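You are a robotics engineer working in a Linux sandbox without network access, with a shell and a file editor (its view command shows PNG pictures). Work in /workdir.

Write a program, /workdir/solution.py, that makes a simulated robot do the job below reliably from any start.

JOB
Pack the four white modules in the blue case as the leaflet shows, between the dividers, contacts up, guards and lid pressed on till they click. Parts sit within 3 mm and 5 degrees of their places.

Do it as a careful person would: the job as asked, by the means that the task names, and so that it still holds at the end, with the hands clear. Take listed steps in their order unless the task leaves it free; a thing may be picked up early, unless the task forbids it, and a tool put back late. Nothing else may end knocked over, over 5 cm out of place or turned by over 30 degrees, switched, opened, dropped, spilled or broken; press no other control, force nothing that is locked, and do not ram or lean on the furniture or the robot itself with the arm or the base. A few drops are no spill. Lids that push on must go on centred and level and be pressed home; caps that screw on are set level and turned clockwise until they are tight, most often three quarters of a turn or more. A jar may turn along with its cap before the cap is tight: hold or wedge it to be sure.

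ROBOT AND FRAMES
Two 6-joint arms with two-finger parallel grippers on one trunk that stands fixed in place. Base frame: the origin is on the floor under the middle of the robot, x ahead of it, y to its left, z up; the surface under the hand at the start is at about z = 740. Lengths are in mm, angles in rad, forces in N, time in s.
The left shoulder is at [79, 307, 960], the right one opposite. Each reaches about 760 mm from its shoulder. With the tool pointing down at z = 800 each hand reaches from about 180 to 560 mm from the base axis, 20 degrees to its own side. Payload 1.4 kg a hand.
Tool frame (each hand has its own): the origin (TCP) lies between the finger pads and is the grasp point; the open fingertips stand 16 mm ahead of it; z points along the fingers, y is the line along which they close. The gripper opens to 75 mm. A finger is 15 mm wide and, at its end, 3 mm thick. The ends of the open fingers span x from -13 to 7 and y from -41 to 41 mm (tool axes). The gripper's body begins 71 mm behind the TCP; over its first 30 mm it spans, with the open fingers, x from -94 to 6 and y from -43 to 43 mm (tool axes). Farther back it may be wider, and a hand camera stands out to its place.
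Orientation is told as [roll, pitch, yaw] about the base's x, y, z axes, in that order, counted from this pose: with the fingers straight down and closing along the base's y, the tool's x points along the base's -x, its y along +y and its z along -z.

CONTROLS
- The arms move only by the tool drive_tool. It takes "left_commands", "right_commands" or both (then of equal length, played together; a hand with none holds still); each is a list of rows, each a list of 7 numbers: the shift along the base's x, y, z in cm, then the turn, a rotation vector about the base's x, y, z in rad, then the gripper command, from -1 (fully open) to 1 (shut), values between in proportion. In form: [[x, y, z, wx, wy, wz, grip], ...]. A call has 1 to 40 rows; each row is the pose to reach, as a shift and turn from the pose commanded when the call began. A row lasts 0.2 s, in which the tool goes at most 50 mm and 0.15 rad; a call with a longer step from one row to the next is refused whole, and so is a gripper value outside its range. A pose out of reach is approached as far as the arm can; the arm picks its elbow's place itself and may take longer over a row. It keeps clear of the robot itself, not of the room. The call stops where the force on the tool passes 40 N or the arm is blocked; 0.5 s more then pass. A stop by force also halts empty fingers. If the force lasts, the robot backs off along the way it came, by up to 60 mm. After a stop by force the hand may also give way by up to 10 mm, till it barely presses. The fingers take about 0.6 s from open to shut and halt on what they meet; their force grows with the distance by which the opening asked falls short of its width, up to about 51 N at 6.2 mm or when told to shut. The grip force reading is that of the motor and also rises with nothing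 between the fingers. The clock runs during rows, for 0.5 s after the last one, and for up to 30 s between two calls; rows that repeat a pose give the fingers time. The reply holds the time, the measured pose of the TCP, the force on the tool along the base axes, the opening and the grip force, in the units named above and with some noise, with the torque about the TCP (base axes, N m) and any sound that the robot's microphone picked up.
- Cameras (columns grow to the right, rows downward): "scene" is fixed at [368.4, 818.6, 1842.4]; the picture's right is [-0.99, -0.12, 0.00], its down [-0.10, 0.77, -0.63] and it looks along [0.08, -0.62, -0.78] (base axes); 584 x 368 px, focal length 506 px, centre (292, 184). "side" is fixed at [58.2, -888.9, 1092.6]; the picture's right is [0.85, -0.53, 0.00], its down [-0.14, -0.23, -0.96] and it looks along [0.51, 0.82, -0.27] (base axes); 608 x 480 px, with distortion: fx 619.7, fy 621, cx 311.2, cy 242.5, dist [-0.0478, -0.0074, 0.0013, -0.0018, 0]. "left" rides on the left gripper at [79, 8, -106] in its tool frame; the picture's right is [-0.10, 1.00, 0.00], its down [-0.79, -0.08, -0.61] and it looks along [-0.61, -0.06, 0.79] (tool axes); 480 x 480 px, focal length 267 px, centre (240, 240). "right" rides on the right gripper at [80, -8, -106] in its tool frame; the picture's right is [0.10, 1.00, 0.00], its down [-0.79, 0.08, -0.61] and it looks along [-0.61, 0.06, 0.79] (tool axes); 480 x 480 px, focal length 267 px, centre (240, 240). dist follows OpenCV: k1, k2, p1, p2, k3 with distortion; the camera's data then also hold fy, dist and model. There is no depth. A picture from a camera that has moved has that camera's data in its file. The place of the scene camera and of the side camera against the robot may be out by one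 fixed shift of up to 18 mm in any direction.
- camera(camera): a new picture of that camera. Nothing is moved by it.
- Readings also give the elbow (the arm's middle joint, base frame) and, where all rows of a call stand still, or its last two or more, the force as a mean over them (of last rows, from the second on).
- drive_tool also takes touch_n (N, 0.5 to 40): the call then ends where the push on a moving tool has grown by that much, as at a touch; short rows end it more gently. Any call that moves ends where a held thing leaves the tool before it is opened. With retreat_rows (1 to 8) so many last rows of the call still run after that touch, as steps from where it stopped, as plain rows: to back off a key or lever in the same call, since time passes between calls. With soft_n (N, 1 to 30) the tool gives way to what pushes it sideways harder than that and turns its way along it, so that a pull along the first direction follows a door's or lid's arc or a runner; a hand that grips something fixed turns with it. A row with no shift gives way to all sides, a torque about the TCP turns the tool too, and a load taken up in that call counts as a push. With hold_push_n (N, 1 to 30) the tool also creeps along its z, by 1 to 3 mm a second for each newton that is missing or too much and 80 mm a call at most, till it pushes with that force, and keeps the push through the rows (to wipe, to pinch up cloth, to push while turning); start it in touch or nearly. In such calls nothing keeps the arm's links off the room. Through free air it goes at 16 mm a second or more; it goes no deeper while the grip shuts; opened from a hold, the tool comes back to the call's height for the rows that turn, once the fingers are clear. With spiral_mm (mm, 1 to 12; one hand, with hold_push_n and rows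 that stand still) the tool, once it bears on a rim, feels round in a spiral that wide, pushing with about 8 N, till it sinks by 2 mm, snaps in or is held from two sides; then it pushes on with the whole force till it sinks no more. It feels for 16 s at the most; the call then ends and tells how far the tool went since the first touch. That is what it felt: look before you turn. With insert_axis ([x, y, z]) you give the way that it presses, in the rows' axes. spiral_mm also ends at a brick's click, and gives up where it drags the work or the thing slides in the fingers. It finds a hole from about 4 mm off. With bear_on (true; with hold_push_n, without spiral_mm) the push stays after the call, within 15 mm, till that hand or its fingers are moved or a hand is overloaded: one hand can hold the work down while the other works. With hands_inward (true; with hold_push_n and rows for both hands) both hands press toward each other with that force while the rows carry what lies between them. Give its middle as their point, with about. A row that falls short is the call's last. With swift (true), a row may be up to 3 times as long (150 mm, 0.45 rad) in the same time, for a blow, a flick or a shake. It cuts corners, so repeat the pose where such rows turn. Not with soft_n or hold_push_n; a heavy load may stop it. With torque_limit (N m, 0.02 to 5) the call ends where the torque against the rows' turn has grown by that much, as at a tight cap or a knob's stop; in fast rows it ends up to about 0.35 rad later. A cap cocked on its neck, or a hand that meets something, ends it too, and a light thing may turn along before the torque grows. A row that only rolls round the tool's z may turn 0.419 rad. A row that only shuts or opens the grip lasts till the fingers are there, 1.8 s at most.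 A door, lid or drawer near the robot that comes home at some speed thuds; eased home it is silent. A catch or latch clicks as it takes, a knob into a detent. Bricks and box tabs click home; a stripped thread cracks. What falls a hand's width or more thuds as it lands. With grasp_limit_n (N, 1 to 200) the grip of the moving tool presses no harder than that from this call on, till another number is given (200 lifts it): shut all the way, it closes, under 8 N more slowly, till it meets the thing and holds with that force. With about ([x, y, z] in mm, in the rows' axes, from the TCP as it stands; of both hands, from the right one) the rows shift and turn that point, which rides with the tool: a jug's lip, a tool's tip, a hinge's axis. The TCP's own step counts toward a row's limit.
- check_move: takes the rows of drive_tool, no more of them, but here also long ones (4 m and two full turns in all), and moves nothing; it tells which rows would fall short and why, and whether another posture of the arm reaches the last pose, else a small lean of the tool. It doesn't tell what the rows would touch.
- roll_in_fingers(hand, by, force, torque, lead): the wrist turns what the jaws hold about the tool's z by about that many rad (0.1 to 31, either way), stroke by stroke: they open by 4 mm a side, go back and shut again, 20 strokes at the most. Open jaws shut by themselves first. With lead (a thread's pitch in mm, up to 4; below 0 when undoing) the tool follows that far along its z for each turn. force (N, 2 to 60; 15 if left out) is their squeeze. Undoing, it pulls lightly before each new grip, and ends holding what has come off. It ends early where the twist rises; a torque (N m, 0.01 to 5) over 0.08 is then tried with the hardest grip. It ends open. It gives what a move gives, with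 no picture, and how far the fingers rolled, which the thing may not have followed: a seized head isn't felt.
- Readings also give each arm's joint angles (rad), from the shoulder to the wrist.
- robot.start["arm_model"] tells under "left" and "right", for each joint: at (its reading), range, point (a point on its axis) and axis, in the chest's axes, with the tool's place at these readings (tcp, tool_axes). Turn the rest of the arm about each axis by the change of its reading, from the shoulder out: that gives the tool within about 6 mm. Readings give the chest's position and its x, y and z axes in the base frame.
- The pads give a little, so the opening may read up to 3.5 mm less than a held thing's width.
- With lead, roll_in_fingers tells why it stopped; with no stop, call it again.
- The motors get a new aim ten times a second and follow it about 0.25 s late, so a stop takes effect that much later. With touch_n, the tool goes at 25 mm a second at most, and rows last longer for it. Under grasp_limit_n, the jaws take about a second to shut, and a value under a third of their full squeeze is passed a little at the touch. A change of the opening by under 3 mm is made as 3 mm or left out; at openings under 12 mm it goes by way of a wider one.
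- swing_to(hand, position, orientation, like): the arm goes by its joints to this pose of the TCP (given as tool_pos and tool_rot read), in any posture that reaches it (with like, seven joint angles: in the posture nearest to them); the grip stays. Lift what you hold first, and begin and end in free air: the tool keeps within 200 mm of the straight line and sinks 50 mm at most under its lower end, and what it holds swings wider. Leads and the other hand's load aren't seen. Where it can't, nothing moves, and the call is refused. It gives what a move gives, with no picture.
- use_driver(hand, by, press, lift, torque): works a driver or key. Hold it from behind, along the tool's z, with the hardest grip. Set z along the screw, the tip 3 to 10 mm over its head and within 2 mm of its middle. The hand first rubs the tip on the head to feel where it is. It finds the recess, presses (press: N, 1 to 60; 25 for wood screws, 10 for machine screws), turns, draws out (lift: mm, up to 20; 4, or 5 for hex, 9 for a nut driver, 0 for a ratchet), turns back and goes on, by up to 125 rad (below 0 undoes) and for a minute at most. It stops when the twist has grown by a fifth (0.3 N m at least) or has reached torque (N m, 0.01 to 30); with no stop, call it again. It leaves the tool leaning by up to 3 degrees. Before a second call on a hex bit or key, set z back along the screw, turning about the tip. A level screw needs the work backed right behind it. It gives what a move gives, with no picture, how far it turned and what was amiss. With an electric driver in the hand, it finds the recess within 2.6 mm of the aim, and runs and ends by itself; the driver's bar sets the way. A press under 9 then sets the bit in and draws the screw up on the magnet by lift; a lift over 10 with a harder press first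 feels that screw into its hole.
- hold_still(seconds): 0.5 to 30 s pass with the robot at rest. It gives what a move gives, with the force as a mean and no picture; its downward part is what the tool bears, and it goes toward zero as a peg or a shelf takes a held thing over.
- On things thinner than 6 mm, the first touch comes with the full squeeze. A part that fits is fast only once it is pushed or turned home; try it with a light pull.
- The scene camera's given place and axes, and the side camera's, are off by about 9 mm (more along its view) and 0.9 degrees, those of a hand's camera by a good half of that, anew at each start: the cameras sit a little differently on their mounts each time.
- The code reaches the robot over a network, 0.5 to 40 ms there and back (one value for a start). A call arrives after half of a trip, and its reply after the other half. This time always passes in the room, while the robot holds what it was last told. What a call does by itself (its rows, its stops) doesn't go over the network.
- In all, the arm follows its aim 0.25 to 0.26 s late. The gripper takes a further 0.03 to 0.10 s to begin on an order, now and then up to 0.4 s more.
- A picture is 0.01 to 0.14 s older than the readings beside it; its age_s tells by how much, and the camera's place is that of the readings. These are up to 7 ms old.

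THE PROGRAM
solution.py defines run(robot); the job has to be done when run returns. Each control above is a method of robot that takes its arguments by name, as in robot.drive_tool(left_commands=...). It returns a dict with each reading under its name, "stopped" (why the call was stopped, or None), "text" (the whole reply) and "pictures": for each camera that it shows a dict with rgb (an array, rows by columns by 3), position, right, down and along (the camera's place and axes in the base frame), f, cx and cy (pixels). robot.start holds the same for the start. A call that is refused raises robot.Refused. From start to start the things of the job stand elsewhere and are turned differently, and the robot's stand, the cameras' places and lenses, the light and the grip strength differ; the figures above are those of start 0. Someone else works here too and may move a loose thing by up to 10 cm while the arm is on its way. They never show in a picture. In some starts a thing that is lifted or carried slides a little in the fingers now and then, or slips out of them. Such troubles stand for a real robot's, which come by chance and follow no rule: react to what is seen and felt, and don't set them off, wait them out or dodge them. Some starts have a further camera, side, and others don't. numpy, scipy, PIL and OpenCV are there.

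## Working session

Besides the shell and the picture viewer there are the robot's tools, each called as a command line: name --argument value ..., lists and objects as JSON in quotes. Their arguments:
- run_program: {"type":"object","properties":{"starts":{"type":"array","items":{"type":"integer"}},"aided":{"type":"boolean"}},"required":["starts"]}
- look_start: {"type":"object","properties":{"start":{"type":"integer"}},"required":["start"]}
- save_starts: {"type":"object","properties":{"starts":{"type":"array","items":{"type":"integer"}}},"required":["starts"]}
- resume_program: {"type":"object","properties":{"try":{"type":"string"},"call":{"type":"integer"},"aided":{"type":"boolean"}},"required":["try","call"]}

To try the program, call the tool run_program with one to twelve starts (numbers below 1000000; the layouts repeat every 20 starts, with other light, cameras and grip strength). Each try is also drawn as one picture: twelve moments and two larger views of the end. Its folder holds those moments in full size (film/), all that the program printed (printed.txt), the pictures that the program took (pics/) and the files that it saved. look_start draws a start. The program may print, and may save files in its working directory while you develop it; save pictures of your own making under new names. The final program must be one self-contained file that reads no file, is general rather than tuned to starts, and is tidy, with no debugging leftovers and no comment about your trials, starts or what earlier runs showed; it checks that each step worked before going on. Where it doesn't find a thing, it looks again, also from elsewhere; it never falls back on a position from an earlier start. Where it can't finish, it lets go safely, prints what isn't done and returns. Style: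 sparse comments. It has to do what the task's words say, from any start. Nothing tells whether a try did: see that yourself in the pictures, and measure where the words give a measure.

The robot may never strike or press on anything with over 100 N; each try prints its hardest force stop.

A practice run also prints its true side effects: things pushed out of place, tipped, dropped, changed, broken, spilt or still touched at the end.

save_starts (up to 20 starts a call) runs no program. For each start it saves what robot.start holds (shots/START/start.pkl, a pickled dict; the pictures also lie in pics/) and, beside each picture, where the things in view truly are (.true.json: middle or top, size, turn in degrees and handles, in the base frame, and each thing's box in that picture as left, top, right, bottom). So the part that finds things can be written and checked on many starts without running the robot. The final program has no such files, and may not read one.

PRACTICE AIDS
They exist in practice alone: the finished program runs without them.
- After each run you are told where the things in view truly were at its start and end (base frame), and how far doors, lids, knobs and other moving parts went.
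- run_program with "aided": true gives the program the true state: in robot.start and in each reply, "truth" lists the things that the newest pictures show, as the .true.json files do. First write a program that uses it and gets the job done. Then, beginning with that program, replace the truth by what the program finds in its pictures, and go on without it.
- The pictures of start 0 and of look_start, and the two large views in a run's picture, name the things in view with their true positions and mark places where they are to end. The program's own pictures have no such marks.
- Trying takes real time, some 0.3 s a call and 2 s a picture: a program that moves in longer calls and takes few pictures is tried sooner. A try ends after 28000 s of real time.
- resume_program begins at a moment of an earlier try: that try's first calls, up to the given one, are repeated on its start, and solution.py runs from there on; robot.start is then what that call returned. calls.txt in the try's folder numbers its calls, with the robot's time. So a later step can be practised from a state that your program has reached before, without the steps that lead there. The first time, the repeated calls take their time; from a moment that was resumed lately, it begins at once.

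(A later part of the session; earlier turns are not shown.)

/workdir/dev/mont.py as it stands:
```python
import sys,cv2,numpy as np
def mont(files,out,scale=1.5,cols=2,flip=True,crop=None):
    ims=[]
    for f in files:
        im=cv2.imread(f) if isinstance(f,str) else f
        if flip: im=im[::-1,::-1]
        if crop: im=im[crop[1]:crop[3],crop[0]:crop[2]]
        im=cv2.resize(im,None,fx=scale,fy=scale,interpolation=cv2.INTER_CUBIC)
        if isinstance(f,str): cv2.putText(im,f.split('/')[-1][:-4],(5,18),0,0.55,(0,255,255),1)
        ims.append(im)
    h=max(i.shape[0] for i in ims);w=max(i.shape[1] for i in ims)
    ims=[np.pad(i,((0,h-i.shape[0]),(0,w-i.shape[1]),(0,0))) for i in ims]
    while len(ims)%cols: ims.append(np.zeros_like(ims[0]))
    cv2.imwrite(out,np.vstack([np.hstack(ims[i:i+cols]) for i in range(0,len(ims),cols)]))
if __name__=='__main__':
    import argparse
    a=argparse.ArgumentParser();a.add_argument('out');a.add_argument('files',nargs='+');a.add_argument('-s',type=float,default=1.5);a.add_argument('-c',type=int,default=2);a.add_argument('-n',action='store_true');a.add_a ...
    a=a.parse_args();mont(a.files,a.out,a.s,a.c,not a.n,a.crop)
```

```bash
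cd /workdir && python3 -c "
from PIL import Image
n=['455_right','456_left','470_right','471_left','479_right','480_left','482_right','484_right','498_right','500_right','502_right','504_right']
W=Image.new('RGB',(4*360,3*360))
from PIL import ImageDraw
for i,k in enumerate(n):
    im=Image.open(f'runs/038_start237/pics/{k}.png').convert('RGB').resize((360,360)); ImageDraw.Draw(im).text((4,4),k,fill=(255,255,0)); W.paste(im,(i%4*360,i//4*360))
W.save('view/a.png')"; cat src/c_vision.py src/h_plans.py
```

```text
# Mean and spread of each colour as log(R/G), log(B/G) and log brightness against the bench.
PALETTE = np.array([
    [-0.66, -0.30, -0.1, 0.22, 0.13, 0.6], [-0.75, 0.62, -0.5, 0.35, 0.22, 0.7], [1.55, 0.0, -0.2, 0.5, 0.25, 0.6],
    [0.12, -1.3, 0.3, 0.15, 0.5, 0.5], [-0.02, -0.04, 0.6, 0.12, 0.12, 0.4], [-0.03, 0.0, 0.1, 0.13, 0.13, 0.45],
    [0.0, 0.0, -0.9, 0.15, 0.15, 0.5], [0.22, -0.65, -0.2, 0.17, 0.35, 0.6], [0.0, 0.0, -0.7, 0.15, 0.15, 0.5]])


def chroma(rgb):
    log = np.log(np.maximum(rgb, 0) + 8.0)
    brightness = np.log(np.maximum(rgb.mean(-1), 0) + 8.0)
    return np.stack([log[..., 0] - log[..., 1], log[..., 2] - log[..., 1], brightness], -1)


class View:
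    """One picture, with its lens and its colour balance, taken from the given pose."""

    def __init__(self, picture, camera):
        self.rgb, self.camera = picture['rgb'].astype(np.float32), camera
        self.f, self.middle = picture['f'], np.array([picture['cx'], picture['cy']]) - 0.5
        c = chroma(self.rgb[::4, ::4]).reshape(-1, 3)
        bench = c[(c[:, 0] < -0.3) & (c[:, 1] < -0.1) & (c[:, 1] > -0.7)]
        self.cast = np.array([0, 0, 4.6])
        if len(bench) > 50:
            self.cast = np.r_[np.median(bench[:, :2], 0) - PALETTE[GREEN, :2], np.percentile(bench[:, 2], 70)]

    def project(self, points):
        return self.middle + self.f * points[..., :2] / np.maximum(points[..., 2:], 1.0)

    def rays(self, pixels):
        return np.concatenate([(pixels - self.middle) / self.f, np.ones_like(pixels[..., :1])], -1)

    def ground(self, pixels, z=TABLE):
        rays = self.rays(pixels) @ self.camera[:3, :3].T
        return self.camera[:3, 3] + rays * (z - self.camera[2, 3]) / np.minimum(rays[..., 2:], -0.05)

    def sample(self, pixels):
        p = pixels.astype(np.float32)
        return cv2.remap(self.rgb, p[..., 0], p[..., 1], cv2.INTER_CUBIC, borderMode=cv2.BORDER_REPLICATE)

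    def inside(self, pixels, margin=4):
        return ((pixels > margin) & (pixels < np.array(self.rgb.shape[1::-1]) - 1 - margin)).all(-1)

    def likeness(self, rgb, colour):
        spec = PALETTE[colour]
        z = (chroma(rgb) - self.cast - spec[..., :3]) / spec[..., 3:]
        return 1 / (1 + ((z * z).sum(-1) / 6) ** 3)

    def cover(self, scene):
        """Pixels that the shapes of a scene take up."""
        mask = np.zeros(self.rgb.shape[:2], np.uint8)
        for shape, t in scene:
            for corners, _ in shape.solids:
                points = apply(t, corners)
                if points[:, 2].min() > 5:
                    cv2.fillConvexPoly(mask, cv2.convexHull(self.project(points).round().astype(np.int32)), 1)
        return cv2.dilate(mask, np.ones((5, 5), np.uint8)) > 0


def trace(scene, rays):
    """Nearest surface along camera rays; scene holds (shape, pose in the camera's frame)."""
    depth, colour, normal = np.full(len(rays), np.inf), np.full(len(rays), GREEN), np.zeros((len(rays), 3))
    for shape, t in scene:
        d, c, n = shape.cast(-t[:3, :3].T @ t[:3, 3], rays @ t[:3, :3])
        hit = d < depth
        depth[hit], colour[hit], normal[hit] = d[hit], c[hit], n[hit] @ t[:3, :3].T
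    return depth, colour, normal


class Edges:
    """The edge points of one shape that a view should show, and what lies on either side of them."""

    def __init__(self, view, shape, t, others):
        points, tangents = apply(t, shape.points), shape.tangents @ t[:3, :3].T
        pixels = view.project(points)
        along = view.project(points + tangents) - pixels
        stretch = norm(along, axis=1) + 1e-9
        keep = np.flatnonzero(view.inside(pixels) & (points[:, 2] > 20) & (stretch > 0.2 * view.f / points[:, 2]))
        scene = [(shape, t), *others]
        keep = keep[trace(scene, view.rays(pixels[keep]))[0] > points[keep, 2] - 0.3]
        along = along[keep] / stretch[keep, None]
        across = along[:, ::-1] * (1, -1)
        beside = np.vstack([pixels[keep] + s * across for s in (-2.5, -0.3, 0.3, 2.5)])
        _, colours, normals = trace(scene, view.rays(beside))
        far_a, a, b, far_b = colours.reshape(4, -1)
        bend_a, shade, bend_b = np.diff(normals.reshape(4, -1, 3), axis=0) @ view.camera[2, :3]
        crease = (a == b) & (np.abs(shade) > 0.6) & (np.abs(bend_a) < 0.1) & (np.abs(bend_b) < 0.1)
        good = ((a != b) | crease) & (a == far_a) & (b == far_b)
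        good &= ~np.isin(a, (HAND, BROWN)) & ~np.isin(b, (HAND, BROWN))
        good &= np.isin(np.arange(len(keep)), np.unique(pixels[keep] // 1.5, axis=0, return_index=True)[1])
        self.view, self.points = view, shape.points[keep[good]]
        self.along, self.across, self.sides = along[good], across[good], (a[good], b[good])
        self.shade = np.where(crease, np.sign(shade), 0)[good]

    def measure(self, t, reach):
        """Finds each edge within reach pixels of where the pose puts it, and tells which are not in deep shade."""
        view = self.view
        pixels = view.project(apply(t, self.points))
        if not len(pixels):
            return pixels, np.zeros(0), np.zeros(0, bool)
        steps = np.arange(-reach - 3, reach + 3.1, 0.5)
        line = pixels[:, None] + steps[:, None] * self.across[:, None]
        rgb = sum(view.sample(line + s * self.along[:, None]) for s in (-1, 0, 1)) / 3
        before, after = (rgb[:, 1:-11] + rgb[:, 2:-10]) / 2, (rgb[:, 10:-2] + rgb[:, 11:-1]) / 2
        slope = norm(rgb[:, 2:] - rgb[:, :-2], axis=2)
        left, peak, right = slope[:, 4:-6], slope[:, 5:-5], slope[:, 6:-4]
        step = after - before
        score = view.likeness(before, self.sides[0][:, None]) * view.likeness(after, self.sides[1][:, None])
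        score *= np.clip(norm(step, axis=2) / np.where(self.shade, 25, 40)[:, None] - 0.3, 0, 1)
        score *= (peak >= left) & (peak > right) & (step.sum(2) * self.shade[:, None] >= 0)
        place = steps[6:-6] + 0.25 * (right - left) / np.maximum(2 * peak - left - right, 1e-6)
        best = (score * np.sqrt(peak) * np.exp(-0.5 * (steps[6:-6] / reach) ** 2)).argmax(1)
        rows = np.arange(len(best))
        weight = score[rows, best] * np.where(self.shade, 0.4, 1.0)
        lit = np.log(rgb.mean(2).max(1) + 8) > view.cast[2] - 0.45
        return pixels + np.clip(place[rows, best], -99, 99)[:, None] * self.across, weight * (weight > 0.08), lit

    def residuals(self, t, found):
        """Offsets from the found edges, and their slopes for a twist in the shape's frame."""
        points = apply(t, self.points)
        offset = ((self.view.project(points) - found) * self.across).sum(1)
        z = np.maximum(points[:, 2:], 1.0)
        g = np.c_[self.across, -(self.across * points[:, :2] / z).sum(1)] * self.view.f / z @ t[:3, :3]
        return offset, np.c_[g, np.cross(self.points, g)]


class Fit:
    """Pose of a shape in the camera's frame, and what its edges tell about that pose."""

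    def __init__(self, shape, guess):
        self.shape, self.pose = shape, guess

    def search(self, view, others, reach):
        self.edges = Edges(view, self.shape, self.pose, others)
        self.found, self.weight, self.lit = self.edges.measure(self.pose, reach)

    def weigh(self, scale):
        offset, slopes = self.edges.residuals(self.pose, self.found)
        w = self.weight / (1 + (offset / scale) ** 2) ** 2 / max(scale, 0.8) ** 2
        self.information, self.pull = slopes.T * w @ slopes, -slopes.T @ (w * offset)
        hit, outline = (self.weight > 0) & (np.abs(offset) < 1.0), self.edges.shade == 0
        self.hits, self.expected = (hit & outline).sum(), ((hit | self.lit) & outline).sum()


def share(fits):
    return sum(fit.hits for fit in fits) / max(sum(fit.expected for fit in fits), 1)


def fit_together(view, items, doubt, others):
    """Fits (shape, guess) pairs from coarse to fine; doubt is their joint covariance (mm, rad; each shape's axes)."""
    fits, prior, reaches = [Fit(*item) for item in items], np.linalg.inv(doubt), []
    for fit, variance in zip(fits, np.diag(doubt).reshape(-1, 6)):
        spread = np.sqrt(variance[:3].max() + variance[3:].max() * fit.shape.radius ** 2 / 2)
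        reaches.append(np.clip(2 * spread * view.f / max(apply(fit.pose, fit.shape.centre)[2], 80), 4, 28))
    stages = np.geomspace(reaches, 2, int(np.log2(max(reaches))) + 1).round()
    for stage in [*stages, stages[-1]]:
        for fit, reach in zip(fits, stage):
            fit.search(view, others + [(other.shape, other.pose) for other in fits if other is not fit], reach)
        for scales in np.geomspace(stage, stage / 4, 5):
            for fit, scale in zip(fits, scales):
                fit.weigh(scale)
            moved = np.concatenate([untwist(inv(guess) @ fit.pose) for fit, (_, guess) in zip(fits, items)])
            steps = np.linalg.solve(block_diag(*(fit.information for fit in fits)) + prior,
                                    np.concatenate([fit.pull for fit in fits]) - prior @ moved)
            for fit, step in zip(fits, steps.reshape(-1, 6)):
                fit.pose = fit.pose @ twist(step)
    for fit in fits:
        fit.weigh(0.5)
    return fits


class Finder:
    """Finds a shape by its colours among the pixels that nothing known accounts for."""

    def __init__(self, view, shape, known):
        self.view, self.shape = view, shape
        self.main, self.period = (YELLOW, 2 * np.pi) if shape.name == RACK.name else (shape.colours[0], np.pi)
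        self.maps = {c: (view.likeness(view.rgb, c) - 0.5) * ~view.cover(known) for c in {*shape.colours, GREEN}}
        spots = view.ground(np.moveaxis(np.indices(view.rgb.shape[:2])[::-1], 0, -1).astype(float), TABLE + 25)
        self.open = (self.maps[self.main] > 0.1) & (np.abs(spots[..., :2] - (480, -170)) < (340, 680)).all(-1)

    def match(self, t, window):
        """Slides the shape, as it would look at this pose, over a window (left, top, right, bottom)."""
        view, local = self.view, inv(self.view.camera) @ t
        outline = view.project(apply(local, self.shape.box))
        step = int(np.clip(np.ptp(outline, axis=0).max() // 55, 1, 12))
        low, high = (np.floor(f(outline, axis=0) / step).astype(int) + pad for f, pad in ((np.min, -4), (np.max, 5)))
        if (high - low).max() > 150:
            return -1.0, t
        grid = np.stack(np.meshgrid(*map(np.arange, low, high)), -1) * float(step)
        colour = trace([(self.shape, local)], view.rays(grid.reshape(-1, 2)))[1].reshape(grid.shape[:2])
        body = colour != GREEN
        band = (cv2.dilate(body.astype(np.uint8), np.ones((7, 7), np.uint8)) > 0) & ~body
        middle = view.project(apply(local, self.shape.centre))
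        first, last = (np.round((np.array(w) - middle) / step).astype(int) for w in (window[:2], window[2:]))
        area = np.stack(np.meshgrid(*map(np.arange, low + first, high + last)), -1).astype(np.float32) * step
        parts = [(c, colour == c, np.sqrt((colour == c).sum() / body.sum())) for c in np.unique(colour[body])]
        parts = [(c, part, weight / sum(p[2] for p in parts)) for c, part, weight in parts]
        maps = {c: cv2.remap(m.astype(np.float32), area, None, cv2.INTER_NEAREST) for c, m in self.maps.items()}
        score = sum(weight * cv2.matchTemplate(maps[c], (part / part.sum()).astype(np.float32), cv2.TM_CCORR)
                    for c, part, weight in parts + [(self.main, band, -0.5), (GREEN, band, 0.3)])
        _, best, _, place = cv2.minMaxLoc(score)
        centre = apply(t, self.shape.centre)
        return best, pose(view.ground(middle + (first + place) * step, centre[2]) - centre) @ t

    def around(self, t, pixels):
        middle = self.view.project(apply(inv(self.view.camera) @ t, self.shape.centre))
        return *(middle - pixels), *(middle + pixels)

    def guesses(self):
        """Yields likely poses, the largest patches of colour first."""
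        view, period = self.view, self.period
        for _ in range(8):
            patches = cv2.morphologyEx(self.open.astype(np.uint8), cv2.MORPH_OPEN, np.ones((3, 3), np.uint8))
            count, labels, stats, middles = cv2.connectedComponentsWithStats(patches)
            if count < 2 or stats[1:, 4].max() < 80:
                return
            k = 1 + stats[1:, 4].argmax()
            window = *(stats[k, :2] - 12), *(stats[k, :2] + stats[k, 2:4] + 12)
            x, y, _ = view.ground(middles[k], TABLE + self.shape.centre[2])
            matches = [self.match(flat_pose(x, y, yaw), window) for yaw in np.arange(0, period, np.pi / 14)]
            matches = sorted(matches, key=lambda m: -m[0])[:3]
            for turns in ((-0.15, 0, 0.15), (-0.06, 0, 0.06)):
                trials = [pose(t[:3, 3], turn((0, 0, yaw)) @ t[:3, :3]) for _, t in matches for yaw in turns]
                matches = [max((self.match(t, self.around(t, 12)) for t in trials), key=lambda m: m[0])]
            score, t = matches[0]
            taken = view.cover([(self.shape, inv(view.camera) @ t)])
            self.open &= ~taken if score > 0.42 and (taken & (labels == k)).sum() > 50 else labels != k
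            if score > 0.42:
                yield t
                for colour_map in self.maps.values():
                    colour_map[taken] = 0


class TipFit:
    """Pose of the tool in its camera's frame, from the open fingertips as all the views show them."""

    def __init__(self, views, guess, opening):
        view, self.pose, self.found = views[0], guess, False
        tips, found = np.array([(6.3, way * (opening / 2 + 1.2), FINGERTIP) for way in (-1, 1)]), []
        for tip in tips:
            plane = tip + np.stack(np.meshgrid(0, np.arange(-22, 22, 0.25), np.arange(-36, 25, 0.25)), -1)[:, 0]
            pixels = view.project(apply(guess, plane))
            patches = [v.sample(pixels) for v in views]
            dark = np.all([v.likeness(rgb, HAND) > 0.3 for v, rgb in zip(views, patches)], axis=0)
            if not dark[:, 0].any():
                return
            for rgb in patches:
                dark &= rgb.mean(2) < 1.45 * np.percentile(rgb.mean(2)[:, :20][dark[:, :20]], 75) + 10
            labels = cv2.connectedComponents(dark.astype(np.uint8))[1]
            across, along = np.nonzero(labels == 1 + np.bincount(labels[:, 0], minlength=2)[1:].argmax())
            found.append(pixels[round(across[along > along.max() - 8].mean()), along.max()])
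        prior, step = np.diag(np.repeat([10, 0.01], 3) ** -2.0), np.zeros(6)
        for _ in range(5):
            self.pose = self.pose @ twist(step)
            pixels = [view.project(apply(self.pose @ twist(v), tips)).ravel() for v in np.eye(7, 6) * 1e-3]
            slopes, miss = (np.array(pixels[:6]) - pixels[6]).T / 1e-3, np.ravel(found) - pixels[6]
            self.information, self.pull = slopes.T @ slopes, slopes.T @ miss
            step = np.linalg.solve(self.information + prior, self.pull - prior @ untwist(inv(guess) @ self.pose))
        self.found = norm(miss) < 3 and norm(self.pose[:3, 3] - guess[:3, 3]) < 30
HALF_TURN = flat_pose(0, 0, np.pi, 0)
HALVES = np.eye(4), HALF_TURN
TIP = np.array([0, 0, FINGERTIP])
Plan = collections.namedtuple('Plan', 'hand thing grasp grip width opening goal')
# Leans and tilts of the fingers in degrees, the most upright first.
LEANING = [(lean, 0) for lean in (0, 8, -8, 16, -16, 24, -24, 32)]
TILTING = sorted(itertools.product((0, 8, -8, 16, -16), range(-22, 23, 2)), key=lambda s: s[0] ** 2 + 3 * s[1] ** 2)
ANYHOW = [(lean, tilt) for tilt in (0, 4, -4, 8, -8, 12, -12) for lean, _ in LEANING]
# The shift keeps the fingers between the long dividers; entries are heights at which a part has to find its way in.
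Hold = collections.namedtuple('Hold', 'width depth shift force slants entries')
HOLDS = {LONG: Hold(3.1, 11, 0, 60, TILTING, (43,)), CROSS: Hold(3.1, 11, -3.5, 60, TILTING, (44, 23)),
         MODULE: Hold(32.4, 14, 0, 30, LEANING, (45,)), GUARD: Hold(38.4, 9.5, 0, 28, LEANING, (11.5,)),
         LID: Hold(15.4, 19, 0, 60, LEANING[:5], (34, 11)), CASE: Hold(3.0, 8, 0, 40, (), ())}


def grip_pose(tip, yaw, lean, tilt=0.0):
    """Tool pose with the fingertips' lowest corner at the height of tip, leaning about the closing line."""
    axes = turn((0, 0, yaw)) @ turn((tilt, 0, 0)) @ turn((0, -lean, 0)) @ DOWN
    return pose(np.add(tip, (0, 0, 5 * abs(np.sin(lean)))), axes) @ pose(-TIP)


def clearance(points, tools, things):
    """Least distance of points that ride with the tool from these things."""
    cloud = np.vstack([apply(tool, points) for tool in tools])
    return min([thing.shape.distance(apply(inv(thing.pose), cloud)).min() for thing in things] + [99.0])


def approach(hand, tool, straight, bend=0.0):
    """Tool poses over this one, if the arm can come straight down that far with some room in its joints."""
    ends = [hand.solve(above(tool, height), 0.04) for height in (0, straight)]
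    if any(q is None or q[2] < bend for q in ends):
        return None
    return [hand.tool(q) for q in hand.upward(ends[0], 60)[::2]]


def spent(hand, thing, grasp):
    """Whether much the same grasp has failed twice."""
    return sum(who is hand and np.allclose(grasp[:3, :3], axes, atol=0.1) for who, axes in thing.failures) > 1


def plan_carry(world, things, goals, slants):
    """The most upright grip by which one of these things can be taken to one of the goals."""
    shape = things[0].shape
    hold, hands = HOLDS[shape], [hand for hand in world.hands if not hand.held]
    for play, least, bend in ((24, 7, STRETCHED), (16, 5, 0.7), (12, 3, 0), (10, 0, 0)):
        fingers = hand_shape(round(hold.width + play)).points
        for (lean, tilt), yaw, thing, hand in itertools.product(np.radians(slants), (0, np.pi), things, hands):
            # Tilted fingers wedge a plate in its slot, the more the deeper they hold it.
            depth = hold.depth - (thing.parent is world.rack) * min(22 * abs(tilt), 3.2)
            tip = (hold.shift * np.cos(yaw), 0, shape.height - depth)
            grasp, grip = grip_pose(tip, yaw, lean, tilt), grip_pose(tip, yaw, lean)
            tools, others = approach(hand, thing.pose @ grasp, 14, bend), world.known([thing])
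            if tools is None or spent(hand, thing, grasp) or clearance(fingers, tools, others) < least:
                continue
            for goal in goals:
                inside = thing.shape.distance(goal[:3, 3] - world.case.pose[:3, 3]) < 70
                tools = approach(hand, goal @ grip, max(hold.entries) + 14, max(bend, 0.7))
                if tools and clearance(fingers, tools, [t for t in others if not inside or t.parent is None
                                                        and t is not world.case]) > least:
                    return Plan(hand, thing, grasp, grip, hold.width, hold.width + play, goal)
    return None


def footprint(thing):
    x, y = thing.shape.half[:2]
    corners = np.array([(x, y, 0), (-x, y, 0), (-x, -y, 0), (x, -y, 0), (x, y, 0)])
    return apply(thing.pose, np.vstack([np.linspace(a, b, int(norm(b - a) / 12) + 2)
                                        for a, b in itertools.pairwise(corners)]))[:, :2]


def passing(shape, places, points):
    """Least distance of points from a shape's footprint at each place (x, y, yaw)."""
    offset = (points @ (1, 1j) - (places[..., :2] @ (1, 1j))[..., None]) * np.exp(-1j * places[..., 2:])
    return np.maximum(np.abs(offset.real) - shape.half[0], np.abs(offset.imag) - shape.half[1]).min(-1)


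def plan_slide(world, thing, goals, grips, width):
    """A way along the bench to one of the goals (x, y, yaw, cost), a grip for it, and what has to make room."""
    shape, start = thing.shape, np.r_[thing.pose[:2, 3], yaw_of(thing.pose)]
    goals = np.array(goals, float)
    goals[:, 2] = start[2] + wrap(goals[:, 2] - start[2], np.pi)
    swerves = np.array(list(itertools.product((0, -45, 45, -80), (0, -45, 45, -110, 110), (0, -0.5, 0.5))))
    routes, costs = [], []
    for goal, swerve in itertools.product(goals, swerves):
        via = (start + goal[:3]) / 2 + swerve * (1, 1, goal[2] - start[2])
        routes.append(np.vstack([np.linspace(start, via, 8), np.linspace(via, goal[:3], 8)[1:]]))
        costs.append(goal[3] + 0.002 * norm(swerve[:2]) + 0.05 * abs(swerve[2]))
    routes, costs = np.array(routes), np.array(costs)
    depth = np.abs(np.cos(routes[..., 2])) * shape.half[0] + np.abs(np.sin(routes[..., 2])) * shape.half[1]
    far = routes[..., 0] + depth
    costs[(far.max(1) > far[:, 0] + 5) | ((routes[..., 0] - depth).min(1) < world.front - 20)] = np.inf
    others, blocks = [other for other in world.known([thing]) if other.parent in (None, world.rack)], []
    for other in others:
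        distance, small = passing(shape, routes, footprint(other)), other.shape in (GUARD, MODULE)
        blocks.append((distance.min(1) < min(18, distance[0, 0] - 3)) | (distance[:, -1] < (45 if small else 12)))
        costs[blocks[-1]] += 1 + max(0, world.remoteness(other.pose[:2, 3]) - 470) / 25 if small else np.inf
    # Only the three best ways to each goal are worth a look.
    best = (np.argsort(costs.reshape(len(goals), -1))[:, :3] + len(swerves) * np.arange(len(goals))[:, None]).ravel()
    fingers = hand_shape(width + 24).points
    holds = [(grip, hand) for grip in grips if clearance(fingers, [thing.pose @ grip], world.family(thing)[1:]) > 0.5
             for hand in world.hands[::-1] if not hand.held and not spent(hand, thing, grip)]
    for bend in (0.8, 0.65, 0):
        within = [(grip, hand) for grip, hand in holds if approach(hand, thing.pose @ grip, 14, bend)]
        for k in sorted(best[np.isfinite(costs[best])], key=costs.__getitem__):
            blockers = [other for other, block in zip(others, blocks) if block[k]]
            for grip, hand in within:
                tools = [flat_pose(*place) @ grip for place in routes[k]]
                if all(approach(hand, tool, 14, bend) for tool in (tools[-1], *tools[2:-1:3])):
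                    tools += approach(hand, thing.pose @ grip, 14)
                    if clearance(fingers, tools, [other for other in others if other not in blockers]) > 8:
                        return Plan(hand, thing, grip, grip, width, width + 24, routes[k]), blockers
    return None, []


def free_spots(world, thing, route=None):
    """Poses on the bench with room round them, the best few before each arm."""
    found = []
    for side in (1, -1):
        spots = np.array(list(itertools.product(np.arange(world.front + 50, 500, 20), side * np.arange(150, 700, 20))))
        places = np.c_[spots, np.arctan2(spots[:, 1] - 300 * side, spots[:, 0] - 60)]
        room = np.min([passing(thing.shape, places, footprint(other)) for other in world.known([thing])], axis=0)
        room[(spots[:, 1] < world.ends[0] + 75) | (spots[:, 1] > world.ends[1] - 75)] = 0
        if route is not None:
            room = np.minimum(room, [passing(CASE, route, spot[None]).min() - thing.shape.half[0] for spot in spots])
        cost = np.maximum(65 - room, 0) + 0.02 * norm(spots - (360, 260 * side), axis=1)
        found += [(cost[k], flat_pose(*places[k])) for k in np.argsort(cost)[:8] if room[k] > 25]
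    return [spot @ half for _, spot in sorted(found, key=lambda item: item[0]) for half in HALVES]


def plan_watch(hand, target, balls):
    """Joint angles from which this hand's camera sees the target from the side, clear of the other arm."""
    heading = np.arctan2(*(target - hand.linkage.base)[1::-1])
    options = itertools.product(
        (270, 310, 350, 400), np.arange(-1.0, 1.01, 0.2), (0.45, 0.6, 0.75), (0, 0.5, -0.5, 1, -1))
    for distance, bearing, height, roll in sorted(
            options, key=lambda o: o[0] / 60 + abs(o[1]) + 2 * abs(o[2] - 0.6) + 0.4 * abs(o[3])):
        way = turn((0, 0, heading + bearing)) @ turn((0, height, 0))[:, 0]
        axes = turn(way * roll) @ tool_pose(0, heading + bearing, 1.3 - height)[:3, :3]
        q = hand.solve(pose(target - distance * way, axes) @ pose(-hand.camera.local[:3, 3]), 0.1)
        if q is None or hand.lowest(q) < SAFE:
            continue
        own = hand.balls(q)
        if gap(own[15:], np.r_[hand.linkage.base[:2], 990, 70][None]) < 10:
            continue
        if gap(own, balls) < hand.berth + 5 or (own[:, 0] - own[:, 3])[np.abs(own[:, 1]) < 230].min(initial=999) < 110:
            continue
        if hand.other.clear_of(hand.route(q)):
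            return q
    return None
```

View /workdir/view/a.png

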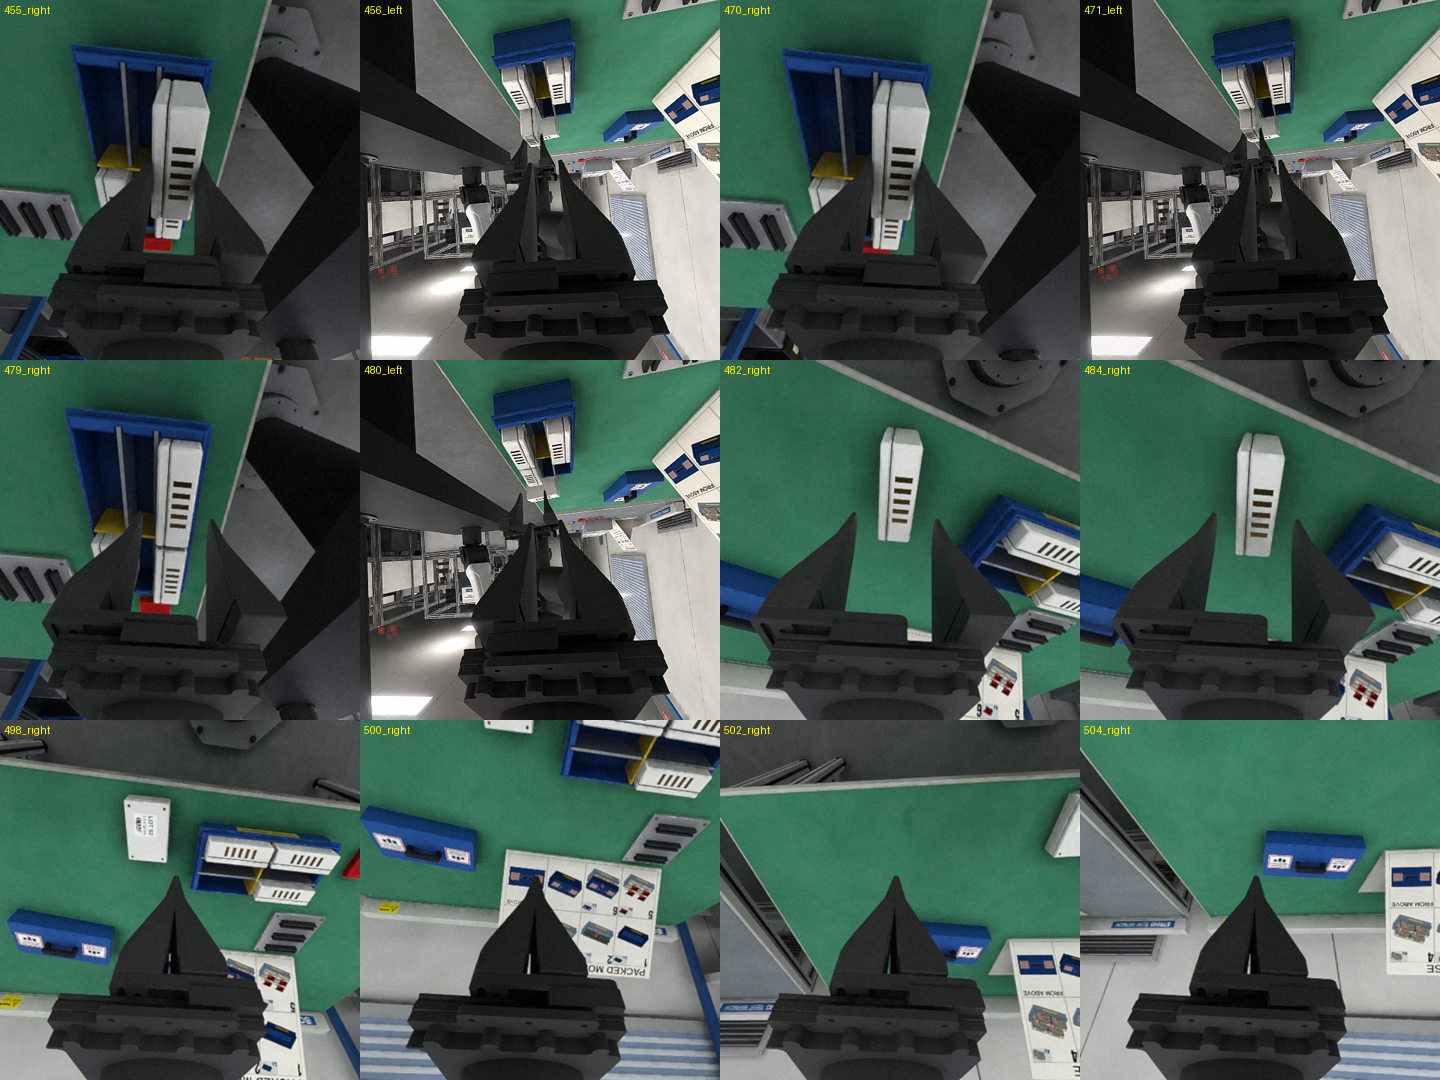

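```bash
cd /workdir && for r in runs/02[5-9]_* runs/03[0-6]_*; do [ -f $r/notes.txt ] || continue; n=$(grep -c PACK $r/notes.txt); d=$(grep -h "DROPPED\|SLIPPED" $r/notes.txt | cut -c1-70 | tr '\n' '|'); [ -n "$d" ] && echo "$r packs=$n $d :: $(tail -1 $r/printed.txt | cut -c1-50)"; done; ls -d runs/03[2356]_* | wc -l; cat src/e_filter.py
```

```text
runs/029_start149 packs=13 338 DROPPED module [ 314.8  -506.19  789.92]| :: The case is packed and its lid has clicked.
runs/029_start156 packs=1 101 DROPPED long divider [684.32 152.63 789.49]| :: Stopped: a long divider cannot be found. Not packe
runs/031_start163 packs=1 157 DROPPED long divider [360.01  -3.82 767.09]| :: Stopped: a long divider cannot be found. Not packe
runs/031_start168 packs=12 1335 DROPPED module [ 400.37 -247.32  788.83]| :: Stopped: there is no way to bring the case within 
runs/035_start200 packs=12 42 DROPPED guard [399.96  40.22 799.31]| :: The case is packed and its lid has clicked.
runs/035_start219 packs=14 481 DROPPED module [ 473.72 -162.03  836.15]|720 DROPPED lid [ 494.   -451.76  810.71]| :: The case is packed and its lid has clicked.
runs/036_start225 packs=12 61 DROPPED guard [ 360.24 -108.1   796.94]| :: The case is packed and its lid has clicked.
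47
STATES = 150
LYING = np.array([40, 40, 0.3, 0.002, 0.002, 0.5])
SHIFTED = np.array([3, 3, 0.1, 0.001, 0.001, 0.03])
SLID = np.array([1.5, 0.5, 1.5, 0.008, 0.03, 0.008])
SEATED = np.array([0.8, 0.5, 1.0, 0.012, 0.012, 0.01])


class Filter:
    """Kalman filter over the errors of the arms, of their cameras and of all that they see."""

    def __init__(self):
        self.doubt, self.members, self.used = np.zeros((STATES, STATES)), [], 0

    def enrol(self, member, count):
        self.members.append(member)
        self.used += count
        return np.arange(self.used - count, self.used)

    def loosen(self, slots, spread, keep=1.0):
        self.doubt[slots] *= keep
        self.doubt[:, slots] *= keep
        self.doubt[slots, slots] += np.square(spread)

    def relate(self, camera, thing):
        """Pose of a thing in the camera's frame, its slopes and the least error of a fit."""
        (eye, eye_slopes), (t, slopes) = camera.locate(), thing.locate()
        seen = inv(eye) @ t
        return seen, adjoint(inv(t)) @ (slopes - eye_slopes), self.floor(seen, thing)

    @staticmethod
    def floor(seen, thing):
        """What a fit gets wrong however many edges it has: mostly its depth and its tilt against the line of sight."""
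        if not isinstance(thing, Thing):
            return np.zeros((6, 6))
        sight = inv(seen)[:3, 3] - thing.shape.centre
        distance, size = norm(sight), thing.shape.radius
        along = np.outer(sight, sight) / distance ** 2
        blur = 0.1 + distance / 1500
        floor = np.zeros((6, 6))
        floor[:3, :3] = blur ** 2 * (np.eye(3) + (2 * distance / size) ** 2 * along)
        floor[3:, 3:] = (blur / size) ** 2 * (np.eye(3) + 8 * (np.eye(3) - along))
        shift = adjoint(pose(thing.shape.centre))
        return shift @ floor @ shift.T

    def weigh(self, camera, thing, fit):
        expected, slopes, floor = self.relate(camera, thing)
        doubt = slopes @ self.doubt @ slopes.T + floor
        evidence = fit.information @ untwist(inv(expected) @ fit.pose) + fit.pull
        return slopes, doubt, evidence, np.linalg.inv(np.eye(6) + fit.information @ doubt)

    def surprise(self, camera, thing, fit):
        _, doubt, evidence, damping = self.weigh(camera, thing, fit)
        return damping @ evidence @ doubt @ damping @ evidence

    def update(self, camera, thing, fit):
        slopes, _, evidence, damping = self.weigh(camera, thing, fit)
        gain = self.doubt @ slopes.T @ damping
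        self.doubt -= gain @ fit.information @ slopes @ self.doubt
        self.doubt = (self.doubt + self.doubt.T) / 2
        change = gain @ evidence
        for member in self.members:
            member.correct(change[member.slots])


class Thing:
    """Something with a pose on the bench, on another thing or in a hand."""

    def __init__(self, filter_, shape):
        self.filter, self.shape, self.slots = filter_, shape, filter_.enrol(self, 6)
        self.parent, self.local, self.known, self.sightings = None, np.eye(4), False, 0
        self.fit, self.plan, self.misses, self.failures = None, None, 0, []

    def put(self, parent, local, spread):
        self.parent, self.local, self.known = parent, local, True
        self.filter.loosen(self.slots, spread, keep=0)

    def loosen(self, spread):
        self.filter.loosen(self.slots, spread)

    def correct(self, change):
        self.local = self.local @ twist(change)

    def locate(self):
        t, slopes = self.parent.locate() if self.parent else (np.eye(4), np.zeros((6, STATES)))
        t = t @ self.local
        slopes[:, self.slots] = adjoint(t)
        return t, slopes

    @property
    def pose(self):
        return self.parent.pose @ self.local if self.parent else self.local

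    @property
    def root(self):
        """The thing on the bench or in a hand that this one moves with."""
        return self.parent.root if isinstance(self.parent, Thing) else self

    @property
    def stray(self):
        """How far it may have moved unseen."""
        return SHIFTED if self.parent is None else SLID if self.root is self else 0.3 * SEATED


class Arm(Drive):
    """A drive whose true pose is learnt from its camera: joint offsets, sag and a share that comes and goes."""

    def __init__(self, robot, side, filter_):
        super().__init__(robot, side)
        self.filter, self.slots, self.errors = filter_, filter_.enrol(self, 18), np.zeros((3, 6))
        filter_.loosen(self.slots, np.r_[np.full(6, 0.04), 0, np.full(4, 0.003), 0, np.full(6, 0.002)])
        self.seen_at = self.q
        picture = robot.start['pictures'][side]
        axes = Rotation.from_matrix(np.array([picture[way] for way in ('right', 'down', 'along')]).T).as_matrix()
        self.camera = Thing(filter_, None)
        self.camera.put(self, inv(self.pose) @ pose(picture['position'], axes), np.repeat([4.5, 0.008], 3))

    def correct(self, change):
        self.errors += change.reshape(3, 6)

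    def bias(self, q):
        return self.errors[0] + self.errors[1] * (self.linkage.load(q) - USUAL_LOAD) + self.errors[2] + self.slack

    def tool(self, q):
        return self.linkage.chain(q + self.bias(q))[0]

    @property
    def pose(self):
        return self.tool(self.q)

    def locate(self):
        t, points, axes = self.linkage.chain(self.q + self.bias(self.q))
        slopes, joints = np.zeros((6, STATES)), np.vstack([np.cross(points, axes).T, axes.T])
        slopes[:, self.slots] = np.hstack([joints, joints * (self.linkage.load(self.q) - USUAL_LOAD), joints])
        return t, slopes

    def age(self):
        """The passing share of the errors fades as the arm moves."""
        keep = np.exp(-np.abs(self.q - self.seen_at).sum() / 0.8)
        self.errors[2] *= keep
        self.filter.loosen(self.slots[12:], np.full(6, 0.002 * np.sqrt(1 - keep ** 2)), keep)
        self.seen_at = self.q

    def solve(self, tool, margin=0.0):
        q = self.linkage.solve(tool, margin=-0.2)
        if q is None:
            return None
        q = q - self.bias(q)
        return q if self.linkage.allows(q, margin) else None
```

```bash
cd /workdir && for r in runs/038_*; do echo $r $(grep -c swing_to $r/calls.txt) $(grep swing_to $r/calls.txt | awk '{printf "%s ", $1}'); done; cat dev/rec.py; cat dev/res.py dev/res.txt dev/res_do.py; cat dev/lib.py dev/old.py
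```

```text
runs/038_start232 2 1 2
runs/038_start233 6 1 2 290 291 384 385
runs/038_start234 3 1 2 548
runs/038_start235 2 1 2
runs/038_start236 2 1 2
runs/038_start237 6 1 2 286 287 450 451
runs/038_start238 2 1 2
runs/038_start239 2 1 2
runs/038_start240 2 1 2
runs/038_start241 2 1 2
runs/038_start242 2 1 2
runs/038_start243 2 1 2
import pickle,time,traceback
MILLI=np.repeat([1,1e3],3);LOG=[];SNAPS=[];NOTES=open('notes.txt','w');FITS=[]
def fmt(a):
    if isinstance(a,np.ndarray): return np.array2string(a,precision=2,suppress_small=True,max_line_width=250).replace('\n','')
    if isinstance(a,float): return '%.2f'%a
    if isinstance(a,(list,tuple)): return '['+' '.join(map(fmt,a))+']'
    if isinstance(a,Thing): return a.shape.name
    return str(a)
def note(*a):
    print(len(LOG),*map(fmt,a),file=NOTES,flush=True)
class Rec:
    def __init__(s,r): s.r=r;s.Refused=r.Refused;s.start=r.start;s.n=0;s.f=open('log.pkl','wb');pickle.dump(r.start,s.f)
    def __getattr__(s,name):
        def call(**k):
            rep=getattr(s.r,name)(**k);e=dict(rep)
            if 'pictures' in e: e['pictures']={c:{**p,'rgb':cv2.imencode('.png',p['rgb'])[1]} for c,p in e['pictures'].items()}
            LOG.append(name);pickle.dump((name,k,e),s.f);s.f.flush()
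            t=rep.get('text','')
            if rep.get('stopped'): note('STOPPED',rep['stopped'])
            for l in t.split('\n'):
                if any(w in l.lower() for w in('sound','heard','click','thud','slip','out of reach')): note('TEXT',l[:200])
            return rep
        return call
_fit=World.fit
def fit(s,view,*a):
    F=_fit(s,view,*a);FITS.append((view.call,view,F));del FITS[:-60];return F
World.fit=fit
_snap=World.snap
def snap(s,h):
    v=_snap(s,h);v.call=len(LOG);T=s.things;ref=lambda p:None if p is None else T.index(p) if p in T else p.side
    if SNAPS: pickle.dump((v.call,h.side,dict(doubt=s.filter.doubt[:s.filter.used,:s.filter.used].astype('f8'),front=s.front,things=[(ref(t.parent),t.local,t.known,t.sightings) for t in T],
        hands=[{**{k:getattr(h,k) for k in('q','errors','slack','width','seen_at')},'cam':h.camera.local,'held':ref(h.held)} for h in s.hands])),SNAPS[0]);SNAPS[0].flush()
    return v
World.snap=snap
_measure=World.measure
def measure(s,view,roots,**k):
    V=_measure(s,view,roots,**k);F=max([f[2] for f in FITS[-2:] if f[1] is view and len(f[2])==len(V)],key=share)
    bad=['%s%d/%d'%(t.shape.name[:2],f.hits,f.expected) for (t,v),f in zip(V.items(),F) if v is False and t.root is t]
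    if bad: note('  miss',view.call,view.hand.side[0],*bad,k.get('least',''))
    return V
World.measure=measure
_run=run
def run(robot):
    t=time.time();SNAPS.append(open('states.pkl','wb'))
    try: _run(Rec(robot))
    except Exception: note(traceback.format_exc()[-900:]);print(traceback.format_exc()[-200:])
    note('real',time.time()-t,'cpu',time.process_time())
RUN,CALL=open('/workdir/dev/res.txt').read().split();CALL=int(CALL)
def _run(robot):
    f=open(f'/workdir/runs/{RUN}/log.pkl','rb');st=pickle.load(f);now=robot.start;robot.start=st
    f=open(f'/workdir/runs/{RUN}/states.pkl','rb')
    while 1:
        c,side,s=pickle.load(f)
        if c>=CALL: break
    assert c==CALL,c
    J=Job(robot);H={h.side:h for h in J.hands};ref=lambda r:None if r is None else H[r] if r in H else J.things[r]
    n=len(s['doubt']);J.filter.doubt[:n,:n]=s['doubt'];J.front=s['front'];J.ends=[-660,500]
    for t,(p,l,k,n) in zip(J.things,s['things']): t.parent,t.local,t.known,t.sightings=ref(p),l,k,n
    for h,d in zip(J.hands,s['hands']):
        h.camera.local=d.pop('cam');h.held=ref(d.pop('held'));h.__dict__.update(d)
    J.packed=sorted(J.family(J.case)[1:],key=lambda t:[LONG,CROSS,MODULE,GUARD].index(t.shape))
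    for h in J.hands: h.anchor()
    exec(open('/workdir/dev/res_do.py').read(),globals(),dict(J=J))
033_start200 1366
J.attempt(J.pack,LID,J.case,pose((0,0,37)))
print('done')
for h in J.hands: J.let_go(h)
import glob,pickle,sys,time,os
sys.path.insert(0,'/workdir/dev')
for f in sorted(glob.glob('/workdir/src/*.py')): exec(compile(open(f).read(),f,'exec'))
np.set_printoptions(precision=1,suppress=True,linewidth=170)
from mont import mont
from layouts import layout
def draw(view,fits,scale=2):
    im=cv2.resize(view.rgb.astype(np.uint8)[:,:,::-1],None,fx=scale,fy=scale,interpolation=cv2.INTER_CUBIC)
    im=np.clip(255*(im/255.)**.75,0,255).astype(np.uint8)
    for f in fits:
        px=view.project(apply(f.pose,f.edges.points));off=f.edges.residuals(f.pose,f.found)[0]
        for p,w,o in zip(px,f.weight,off):
            col=(0,255,0) if w>0 and abs(o)<.5 else (0,255,255) if w>0 and abs(o)<1 else (255,0,255) if w>0 else (0,0,255)
            cv2.circle(im,tuple(np.round(((p+.5)*scale-.5)*8).astype(int)),6,col,-1,cv2.LINE_AA,3)
    return im[::-1,::-1].copy()
def label(fits): return ' '.join('%s%d/%d'%(f.shape.name[:2],f.hits,f.expected) for f in fits if f.expected)
def picture(view,fits,text,scale=1.1,crop=None):
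    im=draw(view,fits,scale)
    if crop: im=im[int(crop[1]*scale):int(crop[3]*scale),int(crop[0]*scale):int(crop[2]*scale)].copy()
    cv2.putText(im,text,(5,18),0,.45,(0,255,255));return im
# snapshots of a run's own code at each picture; world_at() rebuilds them with the present code
import copy
def own(run):
    src=open(f'/workdir/runs/{run}/solution.py').read();ns={};os.chdir('/workdir/view')
    exec(compile(src[:src.index('_run=run')].replace("del FITS[:-60]","del FITS[:-400]"),run,'exec'),ns);return ns
def load(run):
    f=open(f'/workdir/runs/{run}/log.pkl','rb');st=pickle.load(f);L=[]
    try:
        while 1: L.append(pickle.load(f))
    except Exception: pass
    return st,L
class End(BaseException): pass
class Play:
    Refused=KeyError
    def __init__(s,run,LOG,upto=10**9): s.start,s.L=load(run);s.upto=min(upto,len(s.L));s.LOG=LOG
    def __getattr__(s,name):
        def call(**k):
            if len(s.LOG)>=s.upto: raise End
            n,k0,e=s.L[len(s.LOG)]
            if n!=name or ('camera' in k and k!=k0) or set(k)!=set(k0): print('DIVERGED at',len(s.LOG),n,name);raise End
            s.LOG.append(name);e=dict(e)
            if 'pictures' in e: e['pictures']={c:{**p,'rgb':cv2.imdecode(p['rgb'],1)} for c,p in e['pictures'].items()}
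            return e
        return call
def state_of(J):
    T=J.things;ref=lambda p:None if p is None else T.index(p) if p in T else p.side
    return copy.deepcopy(dict(doubt=J.filter.doubt,front=J.front,things=[(ref(t.parent),t.local,t.known,t.sightings) for t in T],
        hands=[{**{k:getattr(h,k) for k in('q','errors','slack','width','seen_at')},'cam':h.camera.local,'held':ref(h.held)} for h in J.hands]))
def snaps(run):
    p=f'/workdir/runs/{run}/snaps.pkl'
    if os.path.exists(p.replace('snaps','states')):
        f=open(p.replace('snaps','states'),'rb');S={}
        try:
            while 1: c,side,s=pickle.load(f);d=np.zeros((STATES,STATES));n=len(s['doubt']);d[:n,:n]=s['doubt'];s['doubt']=d;S[c]=(side,s)
        except EOFError: return S
    if not os.path.exists(p):
        ns=own(run);S={};old=ns['World'].snap
        def snap(s,h):
            v=old(s,h);S[len(ns['LOG'])]=(h.side,state_of(s));return v
        ns['World'].snap=snap
        try: ns['Job'](Play(run,ns['LOG'])).work()
        except (End,Exception) as e: pass
        pickle.dump(S,open(p,'wb'))
    return pickle.load(open(p,'rb'))
_C={}
def world_at(run,call):
    if run not in _C: _C[run]=(*load(run),snaps(run))
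    st,L,S=_C[run];call=max(c for c in S if c<=call);side,s=S[call];s=copy.deepcopy(s)
    class R: start=st
    J=Job(R);H={h.side:h for h in J.hands};ref=lambda r:None if r is None else H[r] if r in H else J.things[r]
    J.filter.doubt=s['doubt'];J.front=s['front']
    for t,(p,l,k,n) in zip(J.things,s['things']): t.parent,t.local,t.known,t.sightings=ref(p),l,k,n
    for h,d in zip(J.hands,s['hands']):
        h.camera.local=d.pop('cam');h.held=ref(d.pop('held'));h.__dict__.update(d)
    p=L[call-1][2]['pictures'][side];view=View({**p,'rgb':cv2.imdecode(p['rgb'],1)},H[side].camera.pose);view.hand=H[side];view.call=call
    return J,view
```

```bash
cd /workdir && cat > dev/near.py <<'E'
import sys,glob
from PIL import Image,ImageDraw
rows=[]
for spec in sys.argv[1:]:
    run,call=spec.split(':');call=int(call)
    C=[l.split() for l in open(f'/workdir/runs/{run}/calls.txt')];cams=[int(c[0]) for c in C if c[-1]=='camera']
    P=[p for p in sorted(glob.glob(f'/workdir/runs/{run}/pics/*.png'),key=lambda p:int(p.split('/')[-1].split('_')[0])) if not p.split('/')[-1].startswith('000')]
    k=sum(c<call for c in cams);print(run,len(cams),len(P),' '.join(c[0]+':'+c[1]+c[3][0] for c in C[call-14:call+6]))
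    rows.append([(cams[i],P[i]) for i in range(k-2,k+3)])
S=300;W=Image.new('RGB',(5*S,len(rows)*S))
for j,r in enumerate(rows):
    for i,(c,p) in enumerate(r):
        im=Image.open(p).convert('RGB').resize((S,S));ImageDraw.Draw(im).text((4,4),f'{sys.argv[1+j]} call {c} '+p.split('_')[-1][:-4],fill=(255,255,0));W.paste(im,(i*S,j*S))
W.save('/workdir/view/a.png')
E
python3 dev/near.py 038_start233:290 038_start233:384 038_start237:286 038_start234:548
```

```text
038_start233 167 167 277:415.4d 278:415.5c 279:417.4d 280:417.5c 281:419.7d 282:420.8d 283:421.9d 284:423.1d 285:424.2d 286:426.4d 287:427.3d 288:432.1d 289:434.9d 290:435.6s 291:436.4s 292:439.2d 293:439.3c 294:442.1d 295:442.1c 296:445.2d
038_start233 167 167 371:551.9c 372:552.0c 373:557.9d 374:557.9c 375:560.2d 376:560.2c 377:562.6d 378:563.7d 379:564.9d 380:566.0d 381:568.1d 382:569.1d 383:571.8d 384:572.5s 385:573.3s 386:575.9d 387:575.9c 388:580.5d 389:580.6c 390:584.4d
038_start237 135 135 273:421.3d 274:421.3c 275:423.2d 276:423.2c 277:425.4d 278:426.5d 279:427.6d 280:428.8d 281:429.9d 282:431.8d 283:432.8d 284:437.8d 285:441.0d 286:441.8s 287:442.5s 288:445.5d 289:445.5c 290:452.4d 291:452.4c 292:457.1d
038_start234 162 162 535:821.2c 536:823.1d 537:823.1c 538:825.0d 539:826.1d 540:827.2d 541:828.3d 542:829.5d 543:831.8d 544:832.7d 545:836.5d 546:844.9d 547:848.6d 548:849.3s 549:850.6d 550:854.5d 551:856.3d 552:856.3c 553:856.4c 554:859.3d
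```

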